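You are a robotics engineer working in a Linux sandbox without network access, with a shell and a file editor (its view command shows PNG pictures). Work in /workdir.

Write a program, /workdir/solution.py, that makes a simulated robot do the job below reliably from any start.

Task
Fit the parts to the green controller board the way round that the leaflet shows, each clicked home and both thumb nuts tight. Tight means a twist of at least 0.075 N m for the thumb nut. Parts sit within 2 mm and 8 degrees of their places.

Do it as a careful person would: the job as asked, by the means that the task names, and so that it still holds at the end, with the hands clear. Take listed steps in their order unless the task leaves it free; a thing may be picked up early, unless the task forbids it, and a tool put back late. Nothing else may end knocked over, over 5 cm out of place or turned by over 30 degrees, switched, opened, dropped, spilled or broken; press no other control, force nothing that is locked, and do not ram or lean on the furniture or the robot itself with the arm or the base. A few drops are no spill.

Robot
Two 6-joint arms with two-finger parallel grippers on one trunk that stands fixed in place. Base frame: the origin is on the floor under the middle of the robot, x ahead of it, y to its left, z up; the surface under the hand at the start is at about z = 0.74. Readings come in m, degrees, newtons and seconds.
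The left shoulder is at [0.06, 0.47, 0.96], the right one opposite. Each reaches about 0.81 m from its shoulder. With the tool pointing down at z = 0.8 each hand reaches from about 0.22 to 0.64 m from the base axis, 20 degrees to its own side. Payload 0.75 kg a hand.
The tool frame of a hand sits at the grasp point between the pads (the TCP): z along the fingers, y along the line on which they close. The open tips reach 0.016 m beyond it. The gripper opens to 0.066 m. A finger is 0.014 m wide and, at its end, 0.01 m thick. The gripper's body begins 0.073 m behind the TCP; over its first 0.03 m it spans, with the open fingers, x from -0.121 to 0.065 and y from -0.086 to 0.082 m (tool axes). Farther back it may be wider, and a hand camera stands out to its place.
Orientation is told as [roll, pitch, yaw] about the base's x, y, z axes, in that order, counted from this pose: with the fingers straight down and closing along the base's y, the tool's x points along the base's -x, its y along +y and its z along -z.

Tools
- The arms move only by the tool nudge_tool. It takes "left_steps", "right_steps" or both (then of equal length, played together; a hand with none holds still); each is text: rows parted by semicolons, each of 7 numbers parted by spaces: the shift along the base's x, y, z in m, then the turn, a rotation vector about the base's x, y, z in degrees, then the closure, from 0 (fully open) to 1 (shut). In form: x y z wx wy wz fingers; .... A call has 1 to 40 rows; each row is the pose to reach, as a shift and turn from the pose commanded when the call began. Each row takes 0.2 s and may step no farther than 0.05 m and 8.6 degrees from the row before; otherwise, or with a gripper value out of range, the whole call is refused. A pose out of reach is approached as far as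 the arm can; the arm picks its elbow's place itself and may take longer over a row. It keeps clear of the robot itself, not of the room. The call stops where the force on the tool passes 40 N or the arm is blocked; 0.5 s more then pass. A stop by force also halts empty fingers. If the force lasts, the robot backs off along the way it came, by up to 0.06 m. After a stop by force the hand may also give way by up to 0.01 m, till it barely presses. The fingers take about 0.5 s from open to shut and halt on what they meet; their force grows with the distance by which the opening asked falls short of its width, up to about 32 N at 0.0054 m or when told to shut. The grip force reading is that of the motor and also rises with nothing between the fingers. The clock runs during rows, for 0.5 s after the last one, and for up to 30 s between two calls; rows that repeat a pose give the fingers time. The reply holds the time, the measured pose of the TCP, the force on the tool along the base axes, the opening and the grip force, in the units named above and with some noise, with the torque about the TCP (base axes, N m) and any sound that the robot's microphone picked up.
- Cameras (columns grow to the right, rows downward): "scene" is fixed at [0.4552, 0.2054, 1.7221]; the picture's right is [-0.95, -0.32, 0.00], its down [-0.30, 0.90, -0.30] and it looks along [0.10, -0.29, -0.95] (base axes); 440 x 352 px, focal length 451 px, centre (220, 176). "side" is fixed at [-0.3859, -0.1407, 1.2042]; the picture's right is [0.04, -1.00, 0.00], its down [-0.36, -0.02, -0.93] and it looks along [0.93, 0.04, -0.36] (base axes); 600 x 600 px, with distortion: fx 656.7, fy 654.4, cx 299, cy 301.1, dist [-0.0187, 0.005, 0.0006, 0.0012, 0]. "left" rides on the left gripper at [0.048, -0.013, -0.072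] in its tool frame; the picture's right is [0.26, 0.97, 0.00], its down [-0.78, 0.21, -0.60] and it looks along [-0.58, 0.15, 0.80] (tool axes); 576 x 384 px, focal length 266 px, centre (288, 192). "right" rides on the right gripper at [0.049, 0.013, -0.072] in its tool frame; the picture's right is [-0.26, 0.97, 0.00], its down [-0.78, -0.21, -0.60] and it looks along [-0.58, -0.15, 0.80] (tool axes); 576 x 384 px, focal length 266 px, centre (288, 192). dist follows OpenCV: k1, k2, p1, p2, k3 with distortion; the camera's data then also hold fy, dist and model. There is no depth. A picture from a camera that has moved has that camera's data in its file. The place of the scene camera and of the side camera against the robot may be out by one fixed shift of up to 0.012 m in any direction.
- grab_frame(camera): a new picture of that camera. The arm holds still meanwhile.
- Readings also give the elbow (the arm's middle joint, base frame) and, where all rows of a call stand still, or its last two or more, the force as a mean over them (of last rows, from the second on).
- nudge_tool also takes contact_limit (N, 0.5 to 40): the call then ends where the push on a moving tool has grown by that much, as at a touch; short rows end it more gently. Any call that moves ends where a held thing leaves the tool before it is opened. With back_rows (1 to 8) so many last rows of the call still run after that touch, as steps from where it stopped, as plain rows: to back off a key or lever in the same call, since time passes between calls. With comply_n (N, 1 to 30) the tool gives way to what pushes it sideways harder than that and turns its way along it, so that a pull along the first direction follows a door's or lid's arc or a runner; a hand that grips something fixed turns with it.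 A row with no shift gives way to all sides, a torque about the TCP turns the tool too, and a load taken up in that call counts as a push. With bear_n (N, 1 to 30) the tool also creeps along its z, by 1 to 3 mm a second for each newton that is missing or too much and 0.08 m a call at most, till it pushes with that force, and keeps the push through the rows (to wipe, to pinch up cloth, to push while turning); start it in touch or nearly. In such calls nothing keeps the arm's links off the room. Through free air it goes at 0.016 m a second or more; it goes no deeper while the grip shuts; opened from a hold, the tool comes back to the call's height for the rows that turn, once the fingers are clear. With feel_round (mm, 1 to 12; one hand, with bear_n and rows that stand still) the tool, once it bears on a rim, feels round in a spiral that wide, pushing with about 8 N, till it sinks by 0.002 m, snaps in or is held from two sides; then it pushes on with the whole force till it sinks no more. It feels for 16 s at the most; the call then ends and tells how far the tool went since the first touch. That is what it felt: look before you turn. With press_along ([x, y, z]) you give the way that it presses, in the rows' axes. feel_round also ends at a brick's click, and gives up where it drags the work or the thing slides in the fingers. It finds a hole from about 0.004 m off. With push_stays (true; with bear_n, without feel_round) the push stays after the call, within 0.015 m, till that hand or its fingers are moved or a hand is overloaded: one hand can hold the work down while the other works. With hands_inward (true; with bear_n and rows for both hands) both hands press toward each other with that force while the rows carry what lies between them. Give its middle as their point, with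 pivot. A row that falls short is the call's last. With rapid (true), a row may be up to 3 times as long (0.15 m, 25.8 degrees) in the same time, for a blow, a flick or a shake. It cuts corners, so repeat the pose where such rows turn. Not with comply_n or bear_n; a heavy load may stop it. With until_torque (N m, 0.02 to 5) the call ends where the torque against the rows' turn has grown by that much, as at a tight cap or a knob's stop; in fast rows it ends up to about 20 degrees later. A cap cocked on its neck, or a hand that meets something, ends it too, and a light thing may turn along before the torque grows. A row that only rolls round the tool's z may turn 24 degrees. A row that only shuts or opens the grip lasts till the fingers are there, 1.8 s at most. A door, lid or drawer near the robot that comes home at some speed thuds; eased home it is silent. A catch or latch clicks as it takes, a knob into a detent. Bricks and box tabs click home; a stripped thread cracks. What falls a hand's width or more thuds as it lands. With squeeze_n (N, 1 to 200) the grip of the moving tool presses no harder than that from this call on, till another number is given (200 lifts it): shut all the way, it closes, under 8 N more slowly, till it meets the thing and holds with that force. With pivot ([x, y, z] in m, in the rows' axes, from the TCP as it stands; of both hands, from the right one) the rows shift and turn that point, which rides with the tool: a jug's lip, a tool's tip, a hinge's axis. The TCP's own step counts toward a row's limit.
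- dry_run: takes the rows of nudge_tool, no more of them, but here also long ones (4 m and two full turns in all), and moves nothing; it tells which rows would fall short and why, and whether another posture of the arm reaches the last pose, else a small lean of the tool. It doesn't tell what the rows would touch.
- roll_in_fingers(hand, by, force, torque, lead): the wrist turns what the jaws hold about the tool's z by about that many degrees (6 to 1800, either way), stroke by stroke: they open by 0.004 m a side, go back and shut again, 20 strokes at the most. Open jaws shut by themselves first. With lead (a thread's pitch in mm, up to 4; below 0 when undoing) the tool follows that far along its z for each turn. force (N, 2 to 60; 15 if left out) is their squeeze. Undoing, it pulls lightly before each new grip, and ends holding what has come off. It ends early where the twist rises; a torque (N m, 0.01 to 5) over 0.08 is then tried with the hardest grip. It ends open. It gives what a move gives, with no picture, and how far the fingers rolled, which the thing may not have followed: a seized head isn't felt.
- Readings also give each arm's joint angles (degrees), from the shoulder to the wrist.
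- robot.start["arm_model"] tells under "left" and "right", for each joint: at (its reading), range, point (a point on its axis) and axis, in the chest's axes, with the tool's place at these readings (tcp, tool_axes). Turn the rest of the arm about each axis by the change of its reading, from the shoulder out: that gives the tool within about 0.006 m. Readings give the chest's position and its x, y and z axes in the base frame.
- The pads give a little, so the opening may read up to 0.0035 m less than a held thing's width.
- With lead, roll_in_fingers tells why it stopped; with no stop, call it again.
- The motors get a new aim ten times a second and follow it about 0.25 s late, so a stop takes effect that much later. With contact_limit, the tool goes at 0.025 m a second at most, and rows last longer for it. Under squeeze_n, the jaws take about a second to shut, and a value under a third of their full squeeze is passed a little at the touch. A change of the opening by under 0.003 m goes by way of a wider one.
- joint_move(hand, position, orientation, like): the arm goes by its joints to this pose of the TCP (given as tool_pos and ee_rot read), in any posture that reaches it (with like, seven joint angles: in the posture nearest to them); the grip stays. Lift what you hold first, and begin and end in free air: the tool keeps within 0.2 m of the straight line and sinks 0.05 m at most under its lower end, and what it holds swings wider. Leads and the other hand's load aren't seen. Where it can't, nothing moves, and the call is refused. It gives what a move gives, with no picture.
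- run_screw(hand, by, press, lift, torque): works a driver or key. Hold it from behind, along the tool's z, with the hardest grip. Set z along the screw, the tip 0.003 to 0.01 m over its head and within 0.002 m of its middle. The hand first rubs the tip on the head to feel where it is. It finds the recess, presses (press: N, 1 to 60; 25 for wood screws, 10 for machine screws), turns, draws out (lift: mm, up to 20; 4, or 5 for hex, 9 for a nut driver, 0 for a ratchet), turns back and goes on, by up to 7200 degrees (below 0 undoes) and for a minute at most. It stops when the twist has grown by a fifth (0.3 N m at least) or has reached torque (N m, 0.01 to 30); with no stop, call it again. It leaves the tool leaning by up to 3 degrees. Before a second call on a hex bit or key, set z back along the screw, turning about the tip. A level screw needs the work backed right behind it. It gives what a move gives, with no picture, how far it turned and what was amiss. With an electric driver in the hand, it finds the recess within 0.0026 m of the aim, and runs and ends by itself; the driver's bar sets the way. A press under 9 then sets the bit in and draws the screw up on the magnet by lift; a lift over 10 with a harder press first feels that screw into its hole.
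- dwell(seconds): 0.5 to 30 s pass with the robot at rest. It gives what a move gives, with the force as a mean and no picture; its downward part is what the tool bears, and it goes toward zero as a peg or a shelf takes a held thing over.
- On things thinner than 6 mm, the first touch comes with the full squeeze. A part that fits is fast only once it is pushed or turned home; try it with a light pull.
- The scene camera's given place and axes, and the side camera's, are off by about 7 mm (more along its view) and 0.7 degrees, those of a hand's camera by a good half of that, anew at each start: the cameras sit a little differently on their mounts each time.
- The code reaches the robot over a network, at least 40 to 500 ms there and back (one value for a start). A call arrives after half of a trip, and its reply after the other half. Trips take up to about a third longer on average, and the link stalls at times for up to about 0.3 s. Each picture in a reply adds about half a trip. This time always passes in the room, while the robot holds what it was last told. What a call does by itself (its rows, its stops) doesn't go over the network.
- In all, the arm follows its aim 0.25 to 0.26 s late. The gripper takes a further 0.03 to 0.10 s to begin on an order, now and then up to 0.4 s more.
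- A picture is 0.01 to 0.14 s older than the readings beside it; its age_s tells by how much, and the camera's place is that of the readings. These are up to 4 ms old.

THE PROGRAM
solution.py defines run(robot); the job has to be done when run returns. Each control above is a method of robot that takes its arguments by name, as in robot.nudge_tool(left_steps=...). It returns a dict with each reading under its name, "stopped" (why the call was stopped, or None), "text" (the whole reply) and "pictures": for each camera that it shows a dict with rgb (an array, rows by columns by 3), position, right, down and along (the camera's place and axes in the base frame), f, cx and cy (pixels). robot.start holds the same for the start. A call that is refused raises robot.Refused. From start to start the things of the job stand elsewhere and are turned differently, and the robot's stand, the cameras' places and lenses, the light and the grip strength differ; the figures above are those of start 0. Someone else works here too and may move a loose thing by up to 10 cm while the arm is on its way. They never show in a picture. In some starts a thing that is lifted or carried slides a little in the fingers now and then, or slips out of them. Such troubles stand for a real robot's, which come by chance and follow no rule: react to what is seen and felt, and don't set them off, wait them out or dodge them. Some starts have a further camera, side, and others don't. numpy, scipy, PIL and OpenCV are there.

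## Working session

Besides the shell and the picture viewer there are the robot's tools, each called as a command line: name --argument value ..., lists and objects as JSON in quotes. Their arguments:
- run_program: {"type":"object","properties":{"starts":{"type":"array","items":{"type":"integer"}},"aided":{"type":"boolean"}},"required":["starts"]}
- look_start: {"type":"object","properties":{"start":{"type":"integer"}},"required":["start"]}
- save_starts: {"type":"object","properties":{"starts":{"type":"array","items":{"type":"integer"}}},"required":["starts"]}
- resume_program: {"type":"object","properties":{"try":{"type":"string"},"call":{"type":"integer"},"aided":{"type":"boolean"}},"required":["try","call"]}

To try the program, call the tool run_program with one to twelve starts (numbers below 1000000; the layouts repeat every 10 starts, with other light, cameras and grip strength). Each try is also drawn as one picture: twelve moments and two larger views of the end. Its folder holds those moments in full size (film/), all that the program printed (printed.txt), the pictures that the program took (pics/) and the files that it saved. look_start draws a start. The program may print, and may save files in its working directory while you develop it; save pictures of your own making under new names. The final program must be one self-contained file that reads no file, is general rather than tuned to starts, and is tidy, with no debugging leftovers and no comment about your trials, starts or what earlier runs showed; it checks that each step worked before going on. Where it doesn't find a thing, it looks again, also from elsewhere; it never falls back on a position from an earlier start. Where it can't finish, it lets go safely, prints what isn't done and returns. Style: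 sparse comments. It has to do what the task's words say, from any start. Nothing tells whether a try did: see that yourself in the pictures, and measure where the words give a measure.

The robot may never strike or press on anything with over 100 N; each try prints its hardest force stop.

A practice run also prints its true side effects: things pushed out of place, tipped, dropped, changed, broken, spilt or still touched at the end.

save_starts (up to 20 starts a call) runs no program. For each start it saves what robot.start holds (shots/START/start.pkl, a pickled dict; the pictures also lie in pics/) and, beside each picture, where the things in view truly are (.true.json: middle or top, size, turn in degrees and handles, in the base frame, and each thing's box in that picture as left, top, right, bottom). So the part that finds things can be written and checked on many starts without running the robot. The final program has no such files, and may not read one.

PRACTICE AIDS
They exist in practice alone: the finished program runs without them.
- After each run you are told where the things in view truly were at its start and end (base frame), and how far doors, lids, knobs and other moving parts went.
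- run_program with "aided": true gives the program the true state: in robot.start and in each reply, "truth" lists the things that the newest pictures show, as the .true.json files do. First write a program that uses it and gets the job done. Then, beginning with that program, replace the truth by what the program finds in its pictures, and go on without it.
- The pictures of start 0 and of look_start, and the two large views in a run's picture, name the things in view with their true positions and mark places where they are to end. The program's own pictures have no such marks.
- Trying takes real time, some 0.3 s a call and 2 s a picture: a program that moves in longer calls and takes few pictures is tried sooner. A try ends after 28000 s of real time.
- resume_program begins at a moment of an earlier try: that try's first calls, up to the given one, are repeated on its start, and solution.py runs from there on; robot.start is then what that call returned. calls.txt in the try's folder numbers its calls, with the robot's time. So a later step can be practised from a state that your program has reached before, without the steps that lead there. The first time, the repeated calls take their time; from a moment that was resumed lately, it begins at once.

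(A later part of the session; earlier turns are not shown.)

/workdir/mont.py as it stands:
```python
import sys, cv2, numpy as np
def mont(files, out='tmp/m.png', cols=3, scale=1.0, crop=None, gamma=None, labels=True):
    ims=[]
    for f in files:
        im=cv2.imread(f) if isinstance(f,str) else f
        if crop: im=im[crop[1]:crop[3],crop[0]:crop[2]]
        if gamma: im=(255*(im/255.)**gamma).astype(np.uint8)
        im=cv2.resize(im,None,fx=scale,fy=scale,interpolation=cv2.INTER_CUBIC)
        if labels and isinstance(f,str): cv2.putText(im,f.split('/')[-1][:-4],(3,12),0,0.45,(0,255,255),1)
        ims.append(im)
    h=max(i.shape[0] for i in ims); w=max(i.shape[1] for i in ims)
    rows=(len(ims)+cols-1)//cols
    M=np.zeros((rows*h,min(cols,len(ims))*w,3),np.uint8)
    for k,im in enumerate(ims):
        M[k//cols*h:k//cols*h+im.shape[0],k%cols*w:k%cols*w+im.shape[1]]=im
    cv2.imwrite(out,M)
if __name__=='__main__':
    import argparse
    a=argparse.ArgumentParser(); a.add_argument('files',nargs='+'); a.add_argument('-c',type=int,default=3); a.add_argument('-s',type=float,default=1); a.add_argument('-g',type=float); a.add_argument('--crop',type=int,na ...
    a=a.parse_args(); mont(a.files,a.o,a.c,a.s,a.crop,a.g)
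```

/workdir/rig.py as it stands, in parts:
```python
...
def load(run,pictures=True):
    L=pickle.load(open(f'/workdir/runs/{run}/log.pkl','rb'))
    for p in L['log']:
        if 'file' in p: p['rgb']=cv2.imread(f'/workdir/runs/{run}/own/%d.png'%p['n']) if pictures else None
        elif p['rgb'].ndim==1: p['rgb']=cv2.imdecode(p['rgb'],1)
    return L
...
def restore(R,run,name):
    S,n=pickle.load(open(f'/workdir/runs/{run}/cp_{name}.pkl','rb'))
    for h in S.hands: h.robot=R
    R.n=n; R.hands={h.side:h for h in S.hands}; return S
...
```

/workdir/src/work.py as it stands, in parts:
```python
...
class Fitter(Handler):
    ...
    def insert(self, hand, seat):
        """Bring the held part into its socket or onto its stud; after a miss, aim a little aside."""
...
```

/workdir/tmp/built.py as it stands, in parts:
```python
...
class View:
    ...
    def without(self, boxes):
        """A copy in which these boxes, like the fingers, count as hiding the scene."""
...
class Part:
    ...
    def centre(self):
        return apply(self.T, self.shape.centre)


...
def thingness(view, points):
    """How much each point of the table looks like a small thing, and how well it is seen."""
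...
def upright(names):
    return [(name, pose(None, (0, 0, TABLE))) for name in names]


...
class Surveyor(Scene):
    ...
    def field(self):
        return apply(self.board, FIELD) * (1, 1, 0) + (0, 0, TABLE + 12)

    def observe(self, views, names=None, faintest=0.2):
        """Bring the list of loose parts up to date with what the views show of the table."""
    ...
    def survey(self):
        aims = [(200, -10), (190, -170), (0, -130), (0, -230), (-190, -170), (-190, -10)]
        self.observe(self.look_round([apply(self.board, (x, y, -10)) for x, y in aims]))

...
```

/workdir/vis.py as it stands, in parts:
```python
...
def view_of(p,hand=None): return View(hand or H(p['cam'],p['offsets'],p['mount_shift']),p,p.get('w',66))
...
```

```bash
cd /workdir && cat tmp/sum.py tmp/q1.py rig.py solution.py build.py; cat src/match.py | sed -n 1,170p
```

```text
"""compact per-run summary"""
import sys,glob
for d in sorted(glob.glob(f'/workdir/runs/{sys.argv[1]}*')):
    out=[]; side='?'
    for l in open(d+'/notes.txt'):
        w=l.split()
        if len(w)<2: continue
        if w[1]=='STEP': out.append('|'+w[2])
        elif w[1]=='plan' and 'False' in w: out.append('stage'+'H'*(side not in w))
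        elif w[1] in('left','right') and not out: side=w[1]
        elif w[1]=='SETBACK': out.append('!%s(%s)'%(w[0],' '.join(w[2:]).replace('the ','').replace('is not where it was','gone')[:60]))
        elif w[1] in('MISS','WIDTH','NOT','LOST','ASTRAY','CRASH'): out.append(w[1]+w[0])
        elif w[1]=='SLID': out.append('s%.1f'%float(w[2]))
        elif w[1]=='press': out.append('press')
        elif w[1]=='centre': out.append('c')
        elif w[1]=='END': out.append('END %s calls %ss cpu %s'%(w[0],w[2],w[3]))
    print(d.split('/')[-1],side,' '.join(out))
import sys; sys.path.insert(0,'/workdir')
from vis import *
import work
from work import *
class R:
    def dry_run(s,**k): return {'text':'every row is in reach'}
S=restore(R(),sys.argv[1],sys.argv[2])
step=STEPS[int(sys.argv[2])]; seat=S.board@pose(None,step[1:])
if __name__=='__main__':
  for p in S.loose: print(p.name,p.centre,round(p.score),round(p.share,2),round(heading(p.T[:3,0])))
  for p in S.loose:
    if p.name==step.name:
        t=time.time(); pl=S.plan(p,seat); print('plan',pl.cost,pl.hand.side,pl.final,time.time()-t)
        print('fits',[(round(lean_of(f.grasp.hold)),round(f.grasp.width),round(f.cost,1)) for f in S.fits(p,seat) if f.cost<np.inf])
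        for h in S.hands: print(h.side,[(round(lean_of(f.grasp.hold)),round(f.grasp.width),round(f.cost,1)) for f in S.picks(h,p) if f.cost<np.inf])
        print('spots',len(list(S.spots(p))))
"""dev harness: records every call and picture"""
import os,sys,pickle,time,traceback; sys.path.insert(0,'/workdir/src')
import numpy as np, cv2
np.set_printoptions(precision=2,suppress=True,linewidth=200)
NAMES={'driver module':'driver','plug-in relay':'relay','processor module':'processor','radio module':'radio','display module':'display','thumb nut':'nut','wide terminal block':'wide terminal','narrow terminal block':'narrow terminal','cartridge fuse':'fuse','push-on knob':'knob'}
class Rec:
    def __init__(s,robot):
        s.robot=robot; s.start=robot.start; s.Refused=robot.Refused; s.calls=[]; s.pics=[]; s.tag=''; s.truth=robot.start.get('truth'); s.hands={}; s.extra={}; s.n=0; s.last=robot.start
    def __getattr__(s,name):
        f=getattr(s.robot,name)
        def g(**k):
            before={h:H.command.copy() for h,H in s.hands.items()}
            r=f(**k); s.n+=1
            if 'truth' in r: s.truth=r['truth']
            if name=='grab_frame':
                c=k['camera']; p=dict(r['pictures'][c]); H=s.hands.get(c)
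                os.makedirs('own',exist_ok=True); p['file']=os.path.abspath('own/%d.png'%s.n); cv2.imwrite(p['file'],p.pop('rgb')); p.update(tag=s.tag,cam=c,n=s.n,truth=r.get('truth'))
                if H: p.update(w=H.width,offsets=H.offsets.copy(),mount_shift=H.mount_shift.copy())
                s.pics.append(p)
            else:
                if name!='dry_run': s.last=r
                s.calls.append(dict(name=name,args=k,tag=s.tag,n=s.n,before=before,offsets={h:H.offsets.copy() for h,H in s.hands.items()},reply={a:b for a,b in r.items() if a not in('pictures','arm_model','truth')}))
            return r
        return g
    def save(s): pickle.dump(dict(log=s.pics,calls=s.calls,extra=s.extra),open('log.pkl','wb'))
def news(reply):
    """the reply's lines that are not plain readings"""
    return ' | '.join(l for l in reply['text'].split('\n') if not l.startswith(('left_','right_','chest','clock','left joints','right joints')))
def load(run,pictures=True):
    L=pickle.load(open(f'/workdir/runs/{run}/log.pkl','rb'))
    for p in L['log']:
        if 'file' in p: p['rgb']=cv2.imread(f'/workdir/runs/{run}/own/%d.png'%p['n']) if pictures else None
        elif p['rgb'].ndim==1: p['rgb']=cv2.imdecode(p['rgb'],1)
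    return L
def fmt(x):
    if isinstance(x,np.ndarray): return '['+' '.join('%.1f'%v for v in x.ravel())+']'
    if isinstance(x,(float,np.floating)): return '%.2f'%x if abs(x)<10 else '%.0f'%x
    return str(x)
def wire(R,*mods):
    f=open('notes.txt','w')
    def note(*a): print(R.n,*map(fmt,a),file=f,flush=True)
    def tag(t): R.tag=t
    for m in mods: m.note=note; m.tag=tag
    return note
def checkpoint(S,R,name):
    hs=[(h,h.robot) for h in S.hands]
    for h,_ in hs: h.robot=None
    keep=[h.reply for h in S.hands]
    for h in S.hands: h.reply={k:v for k,v in h.reply.items() if k!='pictures'}
    pickle.dump((S,R.n),open(f'cp_{name}.pkl','wb'))
    for h,r in hs: h.robot=r
def restore(R,run,name):
    S,n=pickle.load(open(f'/workdir/runs/{run}/cp_{name}.pkl','rb'))
    for h in S.hands: h.robot=R
    R.n=n; R.hands={h.side:h for h in S.hands}; return S
def drive(robot,work,subset=None):
    R=Rec(robot); f=open('notes.txt','w'); box={}
    def note(*a):
        print(R.n,*map(fmt,a),file=f,flush=True)
        if a[0]=='SETBACK' and not isinstance(a[1],work.Setback): print(R.n,'CRASH',traceback.format_exc().replace('\n',' / ')[-700:],file=f,flush=True)
        S=box['S']
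        if a[0]=='STEP':
            R.extra.update(board=S.board,main=S.main.side); checkpoint(S,R,a[1])
    def tag(t): R.tag=t
    work.note=note; work.tag=tag
    init=work.Fitter.__init__
    def made(S,robot): init(S,robot); box['S']=S; R.hands={h.side:h for h in S.hands}
    work.Fitter.__init__=made
    if subset is not None:
        fit=work.Fitter.fit
        work.Fitter.fit=lambda S,step: fit(S,step) if work.STEPS.index(step) in subset else None
    try: work.run(R)
    finally:
        note('END',R.last['clock'],time.process_time()); R.save()
import sys,os; sys.path.insert(0,'/workdir')
from rig import *
import work
from work import *
def run(robot):
    take=Fitter.take_nut; tighten=Fitter.tighten
    def yaw(hand):
        hand.look(); c=hand.tool[:3,3]
        return min((norm(np.array(t['centre'])*1000-c),t['yaw']) for t in hand.robot.truth if t['name']=='thumb nut')[1]
    def taking(S,hand,T,roll):
        take(S,hand,T,roll); S.yaws.append(yaw(hand))
    def tightening(S,hand,nut):
        S.yaws=[]; r=tighten(S,hand,nut); work.note('YAWS',np.array(S.yaws+[yaw(hand)])); return r
    Fitter.take_nut=taking; Fitter.tighten=tightening
    drive(robot,work)
"""joins src/*.py into one self-contained program: build.py OUT"""
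import ast,re,sys
ORDER='geometry shapes view match board hand scene survey plan work'.split()
parts=[]
for m in ORDER:
    s=open(f'/workdir/src/{m}.py').read()
    s=re.sub(r'^from (%s) import \*\n+'%'|'.join(ORDER),'',s)
    parts.append(s.strip('\n'))
src='\n\n\n'.join(parts)+'\n'
src=re.sub(r'def (note|tag)\(.*\):\n    pass\n\n\n','',src)
lines=src.split('\n'); edits=[]
for node in ast.walk(ast.parse(src)):
    if isinstance(node,ast.Expr) and isinstance(node.value,ast.Call) and getattr(node.value.func,'id','') in('note','tag'):
        acts=[c for a in node.value.args for c in ast.walk(a) if isinstance(c,ast.Call) and getattr(c.func,'attr','') in('descend','look','grip','line')]
        edits.append((node.lineno-1,node.end_lineno,[' '*node.col_offset+ast.get_source_segment(src,c) for c in acts]))
for a,b,new in sorted(edits,reverse=True): lines[a:b]=new
src='\n'.join(lines)
tree=ast.parse(src)
for h in [n for n in ast.walk(tree) if isinstance(n,ast.ExceptHandler) and n.name]:
    if not any(isinstance(x,ast.Name) and x.id==h.name for b in h.body for x in ast.walk(b)):
        lines[h.lineno-1]=lines[h.lineno-1].replace(' as '+h.name,'')
src='\n'.join(lines); tree=ast.parse(src)
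used={n.id for n in ast.walk(tree) if isinstance(n,ast.Name) and isinstance(n.ctx,ast.Load)}|{n.attr for n in ast.walk(tree) if isinstance(n,ast.Attribute) and isinstance(n.ctx,ast.Load)}
for n in ast.walk(tree):
    names=[n.name] if isinstance(n,(ast.FunctionDef,ast.ClassDef)) else [a.asname or a.name for a in n.names] if isinstance(n,(ast.Import,ast.ImportFrom)) else [n.id] if isinstance(n,ast.Name) and isinstance(n.ctx,ast.Store) else [n.attr] if isinstance(n,ast.Attribute) and isinstance(n.ctx,ast.Store) else []
    for x in names:
        if x not in used and x not in('run','_','__init__'): print('unused',x,n.lineno)
for i,l in enumerate(src.split('\n')):
    if len(l)>120: print('long',i+1,len(l))
open(sys.argv[1],'w').write(src); print(len(src.split('\n')),'lines')
from view import *

OPPONENT = np.array([[0.71, -0.71, 0], [0.41, 0.41, -0.82]], np.float32).T


def features(rgb):
    """Hue and edge direction, which both change little with the light."""
    tint = rgb @ OPPONENT / (rgb.mean(2, keepdims=True) + 0.12)
    logs = np.log(rgb + 0.08)
    gx, gy = (cv2.Sobel(logs, cv2.CV_32F, *order, scale=1 / 8) for order in ((1, 0), (0, 1)))
    xx, yy, xy = ((a * b).sum(2) for a, b in ((gx, gx), (gy, gy), (gx, gy)))
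    edges = np.dstack([xx - yy, 2 * xy]) / (xx + yy + 0.008)[..., None]
    return np.dstack([tint * 0.9 / np.sqrt(0.3 + (tint ** 2).sum(2, keepdims=True)), 0.7 * edges])


class Patch:
    """A piece of a picture round a point, as a camera turned towards that point would show it."""

    def __init__(self, view, camera, centre, radius, cell):
        ahead = centre - camera[:3, 3]
        self.distance = norm(ahead)
        right = np.cross(camera[:3, 1], ahead)
        right /= norm(right)
        ahead = ahead / self.distance
        self.frame = pose(np.array([right, np.cross(ahead, right), ahead]).T, camera[:3, 3])
        self.cell = max(cell, 0.8 * self.distance / FOCAL)
        self.half = int(radius / self.cell) + 3
        self.ticks = np.arange(-self.half, self.half + 1) * self.cell / self.distance
        u, v = np.meshgrid(self.ticks, self.ticks)
        pixels = project(camera, apply(self.frame, np.dstack([u, v, np.ones_like(u)])))
        soft = 0.5 * self.cell * FOCAL / self.distance
        self.rgb = sample(blur(view.image(), soft), pixels) / view.white
        glare = cv2.erode(np.float32(sample(view.rgb, pixels).min(2) > 240), np.ones((4, 4)))
        self.usable = (view.shows(pixels) * (1 - glare))[..., None]
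        self.rgb /= np.percentile(self.rgb.mean(2), 60) + 1e-3
        self.features = features(blur(self.rgb, 0.5)) * self.usable

    def draw(self, shape, T):
        """The shape's picture, and the row and column of its corner."""
        place = inv(self.frame) @ T
        corners = apply(place, shape.corners)
        cells = corners[:, 1::-1] / corners[:, 2:] * self.distance / self.cell + self.half
        low, high = np.floor(cells.min(0)).astype(int) - 3, np.ceil(cells.max(0)).astype(int) + 4
        v, u = ((np.arange(a, b, 0.5, dtype=np.float32) - 0.25 - self.half) * self.cell / self.distance
                for a, b in zip(low, high))
        return blur(cv2.resize(shape.draw(place, u, v), None, fx=0.5, fy=0.5, interpolation=cv2.INTER_AREA), 0.75), low

    def scores(self, shape, T, reach):
        """For each shift of up to reach cells: the match, the edges found and the edges expected."""
        picture, corner = self.draw(shape, T)
        wanted = features(picture)
        size = (wanted.shape[1] + 2 * reach, wanted.shape[0] + 2 * reach)
        shift = np.float32([[1, 0, reach - corner[1]], [0, 1, reach - corner[0]]])
        seen = np.vstack([cv2.warpAffine(image, shift, size, flags=cv2.INTER_NEAREST).reshape(*size[::-1], -1).T
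                          for image in (self.features, self.usable)])
        tint, edges = np.split(wanted.T, 2)
        padded = [fft.next_fast_len(length, True) for length in size]
        a, b = fft.rfft2(seen, padded), fft.rfft2([*tint, *edges, (tint ** 2).sum(0), (edges ** 2).sum(0)], padded).conj()
        found, expected = (a[2:4] * b[2:4]).sum(0), a[4] * b[5]
        match = 2 * ((a[:2] * b[:2]).sum(0) + found) - 0.6 * (a[4] * b[4] + expected)
        return fft.irfft2([match, found, expected], padded).T[:2 * reach + 1, :2 * reach + 1] * self.cell ** 2

    def cells(self, points):
        p = apply(inv(self.frame), points)
        return p[..., :2] / p[..., 2:] * self.distance / self.cell


Match = namedtuple('Match', 'T score share')
score_of = attrgetter('score')


def level_grid(reach, step):
    ticks = np.arange(-reach, reach + step / 2, step)
    x, y = np.meshgrid(ticks, ticks)
    return np.dstack([x, y, 0 * x])


def turned(T, centre, turn):
    return pose(None, centre) @ pose(rotation(turn)) @ pose(None, -centre) @ T


def best_shift(shape, T, patches, shifts):
    total, centre = 0, apply(T, shape.centre)
    for patch in patches:
        moves = patch.cells(centre + shifts) - patch.cells(centre)
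        reach = int(np.abs(moves).max()) + 3
        total += cv2.remap(patch.scores(shape, T, reach), (moves + reach).astype(np.float32), None, cv2.INTER_CUBIC)
    best = np.unravel_index(total[..., 0].argmax(), total.shape[:2])
    score, found, expected = total[best] / len(patches)
    return Match(shifted(T, shifts[best]), score, found / (expected + 8))


def best_turn(shape, T, patches, shifts, axis, angles):
    centre = apply(T, shape.centre)
    return [best_shift(shape, turned(T, centre, np.multiply(axis, angle)), patches, shifts) for angle in angles]


def refine(shape, T, patches, shifts, axis=(0, 0, 1), steps=(8, 4)):
    for step in steps if shape.period or tilt(T) > 1 else ():
        a, b, c = best_turn(shape, T, patches, shifts, axis, (-step, 0, step))
        turn = step * np.clip((c.score - a.score) / max(2 * (2 * b.score - a.score - c.score), 1e-6), -1.2, 1.2)
        T = best_turn(shape, b.T, patches, shifts, axis, [turn])[0].T
    return best_shift(shape, T, patches, shifts)


def close_ups(shape, T, views, reach=4, cells=45):
    return [Patch(view, view.camera, apply(T, shape.centre), shape.radius + reach, shape.radius / cells)
            for view in views]


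def turns(shape, T, step):
    return np.arange(0, (shape.period or 1) if tilt(T) < 1 else 360, step)


def search(shape, T, views, reach):
    """The best matches of the shape on its level near T, in any heading."""
    angles = turns(shape, T, 12)
    trials = best_turn(shape, T, close_ups(shape, T, views, reach, 22), level_grid(reach, shape.radius / 22),
                       (0, 0, 1), angles)
    scores = np.array([trial.score for trial in trials])
    peaks = [i for i in np.argsort(-scores) if scores[i] >= max(np.roll(scores, 1)[i], np.roll(scores, -1)[i])]
    patches = close_ups(shape, trials[peaks[0]].T, views)
    return sorted((refine(shape, trials[i].T, patches, level_grid(2.5, 0.1)) for i in peaks[:3]),
                  key=score_of, reverse=True)


def resting(shape, T, level):
    return lifted(T, level - apply(T, shape.corners)[:, 2].min())


def attitudes(shape, level, slanting=False):
    """The shape's poses on a level with each of its sides up, or with each edge and corner too."""
    ups = [up for up in product((-1, 0, 1), repeat=3) if 0 < norm(up) < (2 if slanting else 1.1)]
    return [resting(shape, pose(ry(-np.degrees(np.arccos(z / norm((x, y, z))))) @ rz(-heading((x, y)))), level)
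            for x, y, z in ups if shape.period or x >= 0 == y]


def rough_matches(shape, point, patches, rests, reach):
    """For each pose of rest, the best match in any heading within reach of a point."""
    starts = [shifted(rest, (point - apply(rest, shape.centre)) * (1, 1, 0)) for rest in rests]
    return [max(best_turn(shape, T, patches, level_grid(reach, patches[0].cell), (0, 0, 1),
                          turns(shape, T, min(30, 700 / shape.radius))), key=score_of) for T in starts]


def settle(shape, T, patches, step, floor):
    """Refine a pose about all axes and in its height over a floor."""
    for axis in np.eye(3):
        T = refine(shape, T, patches, level_grid(3, 0.25), axis, (step,)).T
    T = best_shift(shape, T, patches, level_grid(5, 0.25)[..., [0, 2, 1]]).T
    return best_shift(shape, max(T, resting(shape, T, floor), key=lambda T: T[2, 3]), patches, level_grid(3, 0.1))


def search_fallen(shape, T, views, floor):
    """The best match of the shape near T in any attitude."""
    centre = apply(T, shape.centre)
    rests = [lifted(rest, centre[2] - apply(rest, shape.centre)[2]) for rest in attitudes(shape, 0, True)]
    matches = rough_matches(shape, centre, close_ups(shape, T, views, 14, 16), rests, 14)
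    for count, step, cells in ((10, 22, 22), (5, 12, 30), (2, 6, 45)):
        poses = [match.T for match in sorted(matches, key=score_of, reverse=True)[:count]]
        if count == 2:
            poses += [poses[0] @ turned(pose(), shape.solids[0][0].mean(0), 180 * axis) for axis in np.eye(3)]
        patches = close_ups(shape, poses[0], views, 8, cells)
        matches = [settle(shape, U, patches, step, floor) for U in poses]
    return max(matches, key=score_of)
```

```bash
cd /workdir && ls runs/033_start97 | head -50; head -60 runs/033_start97/notes.txt | cut -c1-200; python tmp/sum.py 033_start97 | head -60 | cut -c1-200
```

```text
calls.txt
cp_0.pkl
cp_1.pkl
cp_10.pkl
cp_11.pkl
cp_12.pkl
cp_13.pkl
cp_2.pkl
cp_3.pkl
cp_4.pkl
cp_5.pkl
cp_6.pkl
cp_7.pkl
cp_8.pkl
cp_9.pkl
film
film.png
log.pkl
notes.txt
own
pics
printed.txt
solution.py
39 left [0.0 0.2 -0.6 -3.3 -2.1 -1.2] [-4.3 -1.5 1.5 -0.3 -0.0 -0.3] [527.6 192.6 762.1] -92
52 nut:287 pro:740 nut:247 rad:324 rel:550 rel:555 wid:305 dis:751 fus:219 dri:122 nar:136 dri:97 kno:44
52 STEP 0 driver
58 inspect driver 110 0.68 [-0.8 -0.9 -1.9] 0.00 [342.5 344.9 751.0]
58 plan driver left True 0.46 -6.00 [342.5 344.9 751.0]
63   sight 107 0.55 [0.8 0.0 0.6]
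67   down [-0.2 0.3 -0.6] 0.74
68   sight 75 0.60 [0.1 -0.2 -1.0]
69   width -1.50 0.84 0.32
70   hand 66 0.58 0.10
73   hand 64 0.55 -0.10
73   board None [0.0 0.0 0.0 0.0 0.0 0.0]
77   over [0.1 -0.5 0.8] (0, 0)
78     in [-0.4 -0.1 6.0] 8.00
79     0 [-0.3 -0.0 4.4] 11 False
80     5 [-0.4 -0.0 3.0] 10 False
81     5 [-0.8 -0.3 0.6] 11 True
84 STEP 1 driver
90 inspect driver 85 0.61 [-0.6 1.7 2.3] 0.00 [318.9 484.9 751.0]
93 plan driver left True 0.51 -6.00 [318.9 484.9 751.0]
98   sight 126 0.74 [-0.2 -0.4 -0.2]
102   down [0.1 0.4 0.2] 0.50
103   sight 77 0.69 [0.3 0.2 -0.3]
104   width -0.80 0.09 0.57
105   hand 26 0.51 -0.50
108   hand 29 0.57 -0.10
108   board 34 [-0.2 -0.7 -0.0 0.1 0.3 0.0]
112   over [0.5 -0.4 -0.6] (0, 0)
113     in [-0.5 0.6 4.8] 6.40
114     0 [-0.4 0.7 4.0] 8.90 False
115     5 [-0.4 0.6 1.3] 11 False
116     5 [-0.5 0.5 -0.2] 10 True
119 STEP 2 driver
130 inspect driver -56 0.31 [3.6 -11.9 92.9] 0.00 [383.4 150.9 751.0]
130 SETBACK the driver is not where it was
191 inspect driver 58 0.14 [-10.1 6.2 -89.8] 116 [376.6 223.3 755.6]
191 SETBACK the driver is not where it was
204 inspect driver -2.14 0.14 [15.7 -1.2 10.5] 100 [313.2 184.0 764.0]
204 SETBACK the driver is not where it was
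234 inspect driver -4.68 0.27 [-10.7 -1.3 59.6] 101 [535.8 138.2 769.3]
234 SETBACK the driver is not where it was
245 helper 72
247 helper 74
249 helper 109
251 helper 84
251 waists [0.8 -0.3] [0.9 0.0 0.2]
263 inspect driver 66 0.14 [-3.3 -23.7 -12.5] 94 [473.9 -57.6 748.7]
263 SETBACK the driver is not where it was
273 plan driver right False 177 141 [439.5 -208.9 750.3]
278   sight 0.01 -0.00 [0.0 -40.0 -0.0]
278 SETBACK the driver is not where it was
306 inspect driver 63 0.25 [-10.7 -19.0 -110.8] 117 [244.2 -208.3 756.1]
306 SETBACK the driver is not where it was
332 inspect driver 55 0.23 [0.1 17.8 7.4] 131 [209.3 25.7 758.4]
332 SETBACK the driver is not where it was
389 inspect driver 66 0.23 [-4.5 -15.7 92.2] 120 [399.3 224.2 749.4]
389 SETBACK the driver is not where it was
459 SETBACK no driver was found
513 inspect driver 46 0.17 [-9.9 18.9 -53.1] 125 [221.3 240.9 760.4]
513 SETBACK the driver is not where it was
033_start97 left |0 |1 |2 !130(driver gone) !191(driver gone) !204(driver gone) !234(driver gone) !263(driver gone) stageH !278(driver gone) !306(driver gone) !332(driver gone) !389(driver gone) !459(
```

```bash
cd /workdir && cat sh2.py vis.py tmp/tr.py; python - <<'E'
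import sys; sys.path.insert(0,'/workdir')
from rig import *
L=load('033_start97',False)
for p in L['log'][:24]:
    print(p['n'],p['tag'],p['cam'],[(t['name'][:6],np.round(np.array(t['centre'])*1000).astype(int).tolist()) for t in (p['truth'] or []) if t['name'].startswith('driver')])
E
```

```text
import sys,pickle,cv2,numpy as np,argparse
from mont import mont
a=argparse.ArgumentParser(); a.add_argument('f'); a.add_argument('idx',nargs='*'); a.add_argument('-c',type=int,default=3); a.add_argument('-s',type=float,default=1); a.add_argument('-g',type=float); a.add_argument('--crop',type=int,nargs=4); a.add_argument('-r',action='store_true'); a.add_argument('-l',action='store_true')
a=a.parse_args()
L=pickle.load(open(a.f if a.f.endswith('pkl') else f'runs/{a.f}/log.pkl','rb'))['log']
if a.l: print(' '.join(f"{i}:{p['tag']}" for i,p in enumerate(L))); sys.exit()
idx=[]
for t in a.idx: idx+=[i for i,p in enumerate(L) if p['n']==int(t[1:])] if t[0]=='n' and t[1:].isdigit() else [int(t)] if t.lstrip('-').isdigit() else [i for i,p in enumerate(L) if all(w in p['tag'] for w in t.split('+'))]
ims=[]
for i in idx:
    im=cv2.imread(f'runs/{a.f}/own/%d.png'%L[i]['n']) if 'file' in L[i] else L[i]['rgb']; im=(cv2.imdecode(im,1) if im.ndim==1 else im)[:,:,::-1].copy()
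    if a.crop: im=im[a.crop[1]:a.crop[3],a.crop[0]:a.crop[2]].copy()
    if a.r: im=im[::-1,::-1].copy()
    if a.g: im=(255*(im/255.)**a.g).astype(np.uint8)
    im=cv2.resize(im,None,fx=a.s,fy=a.s,interpolation=cv2.INTER_CUBIC)
    cv2.putText(im,f"{i} n{L[i]['n']} {L[i]['tag']}",(3,12),0,0.45,(0,255,255),1)
    ims.append(im)
mont(ims,cols=a.c)
"""offline helpers"""
from rig import *
from hand import *
from mont import mont
class H:
    def __init__(s,side,off,d): s.side=side; s.offsets=np.array(off,float); s.mount_shift=np.array(d,float); s.sightings=[]
    mount=Hand.mount
def table_pose(t):
    sh=SHAPES[NAMES[t['name']]]; R=rz(t['yaw']); p=np.array(t['centre'])*1000-R@sh.centre; p[2]=740; return pose(R,p)
def view_of(p,hand=None): return View(hand or H(p['cam'],p['offsets'],p['mount_shift']),p,p.get('w',66))
def overlay(shape,T,view,camera=None,size=200,label='',both=False,extra=3):
    camera=view.camera if camera is None else camera
    P=Patch(view,camera,apply(T,shape.centre),shape.radius+extra,0.1); n=len(P.ticks)
    im=cv2.resize(P.rgb,(size,size),interpolation=cv2.INTER_CUBIC).clip(0); im=(255*(im/max(1.3,np.percentile(im,99))).clip(0,1)**0.7).astype(np.uint8)
    t=((np.arange(size)+.5)/size*n-.5-P.half).astype(np.float32)*P.cell/P.distance
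    d=shape.draw(inv(P.frame)@T,t,t); e=(np.abs(d-np.roll(d,1,0)).sum(2)+np.abs(d-np.roll(d,1,1)).sum(2))>0.035
    o=im.copy(); o[e]=(o[e]*0.45+np.array([140,140,0])).astype(np.uint8)
    out=np.hstack([im,o]) if both else o
    out=np.ascontiguousarray(out[::-1,::-1,::-1]); cv2.putText(out,label,(3,12),0,0.4,(0,0,255),1); return out
"""true history of a part: tr.py RUN NAME"""
import sys; sys.path.insert(0,'/workdir')
from rig import *
L=load(sys.argv[1],False); last=[]
for p in L['log']:
    if p['tag'].startswith(('over','shut')): continue
    for t in p['truth'] or []:
        if NAMES.get(t['name'])==sys.argv[2]:
            k=np.r_[np.array(t['centre'])*1000,t['tilt']/5]
            if all(np.linalg.norm(k-o)>3 for o in last[-3:]):
                last.append(k); print(p['n'],p['tag'],k[:3],'tilt',t['tilt'],'yaw',t['yaw'])
6  left [('driver', [335, 351, 751]), ('driver', [308, 491, 751]), ('driver', [306, 228, 751])]
8  left [('driver', [335, 351, 751]), ('driver', [308, 491, 751]), ('driver', [306, 228, 751])]
10  left [('driver', [335, 351, 751]), ('driver', [308, 491, 751]), ('driver', [306, 228, 751])]
13  right [('driver', [335, 351, 751]), ('driver', [308, 491, 751]), ('driver', [306, 228, 751])]
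15  right [('driver', [335, 351, 751]), ('driver', [308, 491, 751]), ('driver', [306, 228, 751])]
17  right [('driver', [335, 351, 751]), ('driver', [308, 491, 751]), ('driver', [306, 228, 751])]
20  left [('driver', [335, 351, 751]), ('driver', [308, 491, 751]), ('driver', [306, 228, 751])]
22  left [('driver', [335, 351, 751]), ('driver', [308, 491, 751]), ('driver', [306, 228, 751])]
24  left [('driver', [335, 351, 751]), ('driver', [308, 491, 751]), ('driver', [306, 228, 751])]
26  left [('driver', [335, 351, 751]), ('driver', [308, 491, 751]), ('driver', [306, 228, 751])]
28  left [('driver', [335, 351, 751]), ('driver', [308, 491, 751]), ('driver', [306, 228, 751])]
31  left [('driver', [335, 351, 751]), ('driver', [308, 491, 751]), ('driver', [306, 228, 751])]
35  left [('driver', [335, 351, 751]), ('driver', [308, 491, 751]), ('driver', [306, 228, 751])]
39  left [('driver', [335, 351, 751]), ('driver', [308, 491, 751]), ('driver', [306, 228, 751])]
42 survey left [('driver', [335, 351, 751]), ('driver', [308, 491, 751]), ('driver', [306, 228, 751])]
44 survey left [('driver', [335, 351, 751]), ('driver', [308, 491, 751]), ('driver', [306, 228, 751])]
46 survey left [('driver', [335, 351, 751]), ('driver', [308, 491, 751]), ('driver', [306, 228, 751])]
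48 survey left [('driver', [335, 351, 751]), ('driver', [308, 491, 751]), ('driver', [306, 228, 751])]
50 survey left [('driver', [335, 351, 751]), ('driver', [308, 491, 751]), ('driver', [306, 228, 751])]
52 survey left [('driver', [335, 351, 751]), ('driver', [308, 491, 751]), ('driver', [306, 228, 751])]
58 inspect driver left [('driver', [335, 351, 751]), ('driver', [308, 491, 751]), ('driver', [306, 228, 751])]
63 hover driver left [('driver', [335, 351, 751]), ('driver', [308, 491, 751]), ('driver', [306, 228, 751])]
68 down driver left [('driver', [335, 351, 751]), ('driver', [308, 491, 751]), ('driver', [306, 228, 751])]
70 shut driver left [('driver', [334, 351, 751]), ('driver', [308, 491, 751]), ('driver', [306, 228, 751])]
```

```bash
cd /workdir && python tmp/tr.py 033_start97 driver | head -20; python sh2.py 033_start97 n42 n44 n46 n48 n50 n52 -r -c 3 -s 0.9
```

```text
6  [335. 351. 751.] tilt 0 yaw -75.0
6  [308. 491. 751.] tilt 0 yaw 144.0
6  [306. 228. 751.] tilt 0 yaw -169.0
90 inspect driver [570. 287. 775.] tilt 0 yaw -90.0
122 free [570. 246. 776.] tilt 1 yaw -90.0
```

View /workdir/tmp/m.png

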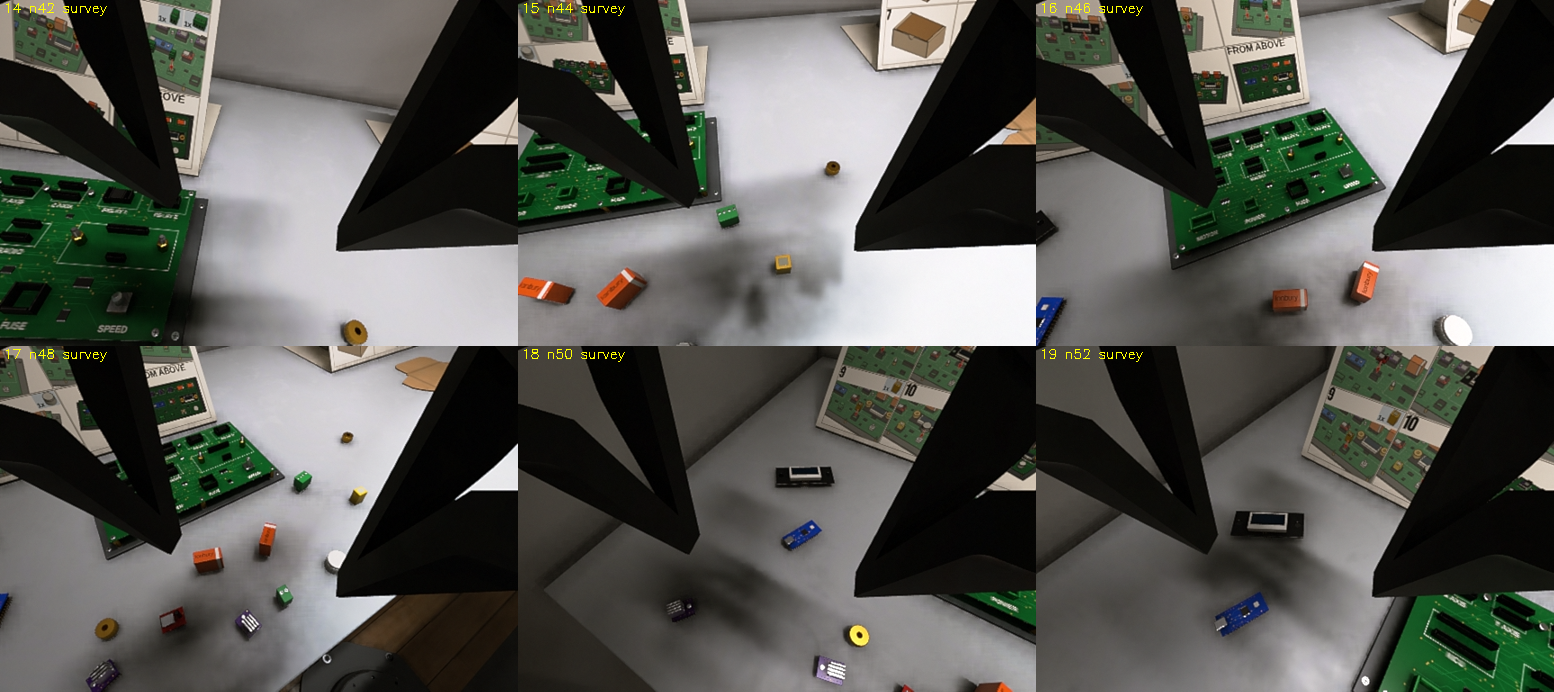

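```bash
cd /workdir && cat > tmp/o1.py <<'E'
import sys; sys.path.insert(0,'/workdir')
from vis import *
import work, survey
from work import *
class R:
    def dry_run(s,**k): return {'text':'every row is in reach'}
run=sys.argv[1]
S=restore(R(),run,0); L=load(run)
views=[view_of(p) for p in L['log'] if p['tag']=='survey']
S.loose=[]; S.seen=0
ident=survey.identify
def idn(point,views,kinds):
    r=ident(point,views,kinds); print('  spot',point.round(),r and (r.name,r.centre.round(),round(r.score),round(r.share,2))); return r
survey.identify=idn
S.observe(views)
if len(sys.argv)>2:
    pt=np.array([float(sys.argv[2]),float(sys.argv[3]),752]); 
    vs=[v.without([BEAM,S.leaflet]) for v in views]
    board = [(S.board, (-118, -76, -22), (118, 76, -19)), (S.board, (-110, -68, -3), (110, 68, 3))]
    points=S.field()
    marks, covers = np.array([thingness(view.without(board), points) for view in vs]).swapaxes(0, 1)
    cell=np.unravel_index(norm(points-pt,axis=2).argmin(),points.shape[:2])
    for m,c in zip(marks,covers): print(ndimage.maximum_filter(m,9)[cell].round(2),c[cell].round(2))
    m=(marks * covers).sum(0) / (covers.sum(0) + 0.3)
    cv2.imwrite('tmp/m.png',cv2.resize(np.vstack([np.uint8((m*500).clip(0,255))[::-1],np.uint8((covers.sum(0)*100).clip(0,255))[::-1]]),None,fx=2,fy=2))
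    for n in SHAPES:
        r=ident(pt,vs,upright([n])); print(n, r and (r.centre.round(),round(r.score),round(r.share,2)))
E
python tmp/o1.py 033_start97 313 221
```

```text
  spot [379. 333. 752.] ('nut', array([380., 333., 747.]), 287, np.float32(0.88))
  spot [468. 418. 752.] ('processor', array([452., 425., 747.]), 741, np.float32(0.72))
  spot [462. -68. 752.] ('nut', array([463., -68., 747.]), 248, np.float64(0.8))
  spot [350. 274. 752.] ('radio', array([354., 279., 752.]), 325, np.float32(0.75))
  spot [384. 221. 752.] ('relay', array([384., 223., 755.]), 551, np.float32(0.77))
  spot [365. 167. 752.] ('relay', array([371., 157., 755.]), 556, np.float32(0.75))
  spot [426.  61. 752.] ('wide terminal', array([423.,  63., 752.]), 305, np.float32(0.69))
  spot [540. 482. 752.] ('display', array([543., 465., 748.]), 751, np.float64(0.8))
  spot [363.  19. 752.] ('fuse', array([363.,  18., 751.]), 219, np.float32(0.66))
  spot [324. 482. 752.] ('driver', array([319., 487., 751.]), 122, np.float32(0.59))
  spot [311. 181. 752.] ('narrow terminal', array([311., 180., 752.]), 136, np.float32(0.64))
  spot [344. 348. 752.] ('driver', array([344., 344., 751.]), 98, np.float32(0.55))
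  spot [302. 225. 752.] ('knob', array([309., 225., 748.]), 44, np.float32(0.51))
  spot [340. 424. 752.] None
  spot [340.  -4. 752.] None
0.0 0.0
0.0 0.0
0.0 0.0
0.47 1.0
0.0 0.0
0.0 0.0
driver (array([312., 222., 751.]), 46, np.float32(0.4))
relay None
processor None
radio None
display None
nut None
wide terminal None
narrow terminal None
fuse None
knob (array([310., 225., 748.]), 45, np.float32(0.51))
```

```bash
cd /workdir && grep -E "STEP|SETBACK|inspect|plan" runs/033_start97/notes.txt | sed -n 30,120p | cut -c1-150
```

```text
527 plan driver left False inf None [580.0 284.9 755.6]
527 SETBACK the driver is out of reach
539 inspect driver 54 0.36 [-3.3 -3.5 -37.2] 37 [579.7 283.6 771.2]
539 SETBACK the driver is not where it was
539 STEP 3 relay
559 inspect relay 530 0.73 [-0.5 0.7 -0.9] 0.00 [375.3 162.5 755.3]
559 plan relay left True 0.75 -12 [375.3 162.5 755.3]
585 STEP 4 relay
635 inspect relay 465 0.74 [-0.6 -0.4 -1.1] 0.00 [387.2 228.4 755.3]
635 plan relay left True 2.21 -24 [387.2 228.4 755.3]
666 STEP 5 processor
670 inspect processor 754 0.76 [-0.3 -0.5 0.0] 0.00 [451.8 429.7 747.0]
670 plan processor left True 0.64 -6.00 [451.8 429.7 747.0]
715 STEP 6 radio
719 inspect radio 241 0.72 [-0.3 -0.8 1.0] 0.00 [355.6 283.3 751.5]
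719 plan radio left True 0.66 -6.00 [355.6 283.3 751.5]
745 STEP 7 display
749 inspect display 584 0.68 [0.3 -2.6 -0.8] 0.00 [541.5 469.7 748.0]
749 plan display left True 1.10 -0.00 [541.5 469.7 748.0]
780 STEP 8 nut
784 inspect nut 205 0.85 [-0.7 -0.3 -0.8] 0.00 [380.9 336.5 746.6]
784 plan nut left True 0.50 -0.00 [380.9 336.5 746.6]
914 STEP 9 nut
919 inspect nut 262 0.68 [2.3 -2.9 -0.8] 0.00 [472.5 -65.7 746.6]
920 plan nut left False 10 30 [472.5 -65.7 746.6]
958 inspect nut 199 0.55 [1.6 -0.5 -60.0] 0.00 [339.0 -45.3 746.6]
958 plan nut left True 1.65 3.00 [339.0 -45.3 746.6]
1081 SETBACK the arm stopped short: stopped in row 7 (left hand): the held thing left the tool; the commanded pose is now the measured one
1115 STEP 10 wide terminal
1119 inspect wide terminal 244 0.66 [0.9 -0.5 -1.1] 0.00 [428.4 69.1 751.5]
1119 plan wide terminal left True 0.55 -6.00 [428.4 69.1 751.5]
1143 STEP 11 narrow terminal
1151 inspect narrow terminal 120 0.61 [-0.1 0.4 -0.6] 0.00 [314.7 183.6 751.5]
1155 plan narrow terminal left True 0.57 -6.00 [314.7 183.6 751.5]
1180 STEP 12 fuse
1184 inspect fuse 181 0.67 [-0.3 -0.0 -0.4] 0.00 [369.0 21.9 751.0]
1184 plan fuse left True 0.41 -6.00 [369.0 21.9 751.0]
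1209 STEP 13 knob
1213 inspect knob 15 0.39 [-0.2 -0.9 -0.8] 0.00 [315.9 112.6 748.5]
1213 plan knob left True 0.60 -6.00 [315.9 112.6 748.5]
1242 STEP 2 driver
1276 inspect driver -4.48 0.16 [3.1 -3.9 4.1] 103 [255.1 480.9 749.3]
1276 SETBACK the driver is not where it was
1291 inspect driver -33 0.00 [3.6 -48.3 7.3] 85 [679.9 12.5 757.8]
1291 SETBACK the driver is not where it was
1342 inspect driver -11 0.39 [-2.7 1.1 -128.9] 93 [574.9 203.6 776.0]
1342 SETBACK the driver is not where it was
1368 inspect driver 33 0.20 [4.9 -7.7 -129.9] 123 [191.5 54.8 755.6]
1368 SETBACK the driver is not where it was
1460 inspect driver 56 0.22 [-6.6 19.8 147.4] 119 [220.4 118.7 759.0]
1460 SETBACK the driver is not where it was
1496 inspect driver 62 0.17 [-3.0 -22.6 144.0] 108 [248.8 169.6 750.6]
1496 SETBACK the driver is not where it was
1534 inspect driver 57 0.22 [-30.6 1.8 -80.2] 109 [250.9 175.9 748.5]
1534 SETBACK the driver is not where it was
1564 inspect driver 3.60 0.04 [-0.8 -8.8 -8.1] 99 [239.1 358.6 754.8]
1564 SETBACK the driver is not where it was
1585 inspect driver 43 0.13 [23.5 -16.0 10.5] 114 [239.6 271.6 759.3]
1585 SETBACK the driver is not where it was
1631 inspect driver 66 0.23 [16.6 3.7 -78.3] 103 [248.3 84.3 749.7]
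1631 SETBACK the driver is not where it was
1661 inspect driver 32 0.22 [8.2 8.0 -138.4] 102 [486.2 180.6 777.2]
1661 SETBACK the driver is not where it was
1695 inspect driver 53 0.16 [10.9 25.0 -119.2] 119 [239.9 208.3 751.5]
1695 SETBACK the driver is not where it was
1718 inspect driver 7.49 0.16 [-15.2 3.6 -31.7] 143 [270.3 286.3 762.3]
1718 SETBACK the driver is not where it was
1769 inspect driver 28 0.17 [-9.2 -6.8 41.9] 86 [184.9 42.4 762.0]
1769 SETBACK the driver is not where it was
```

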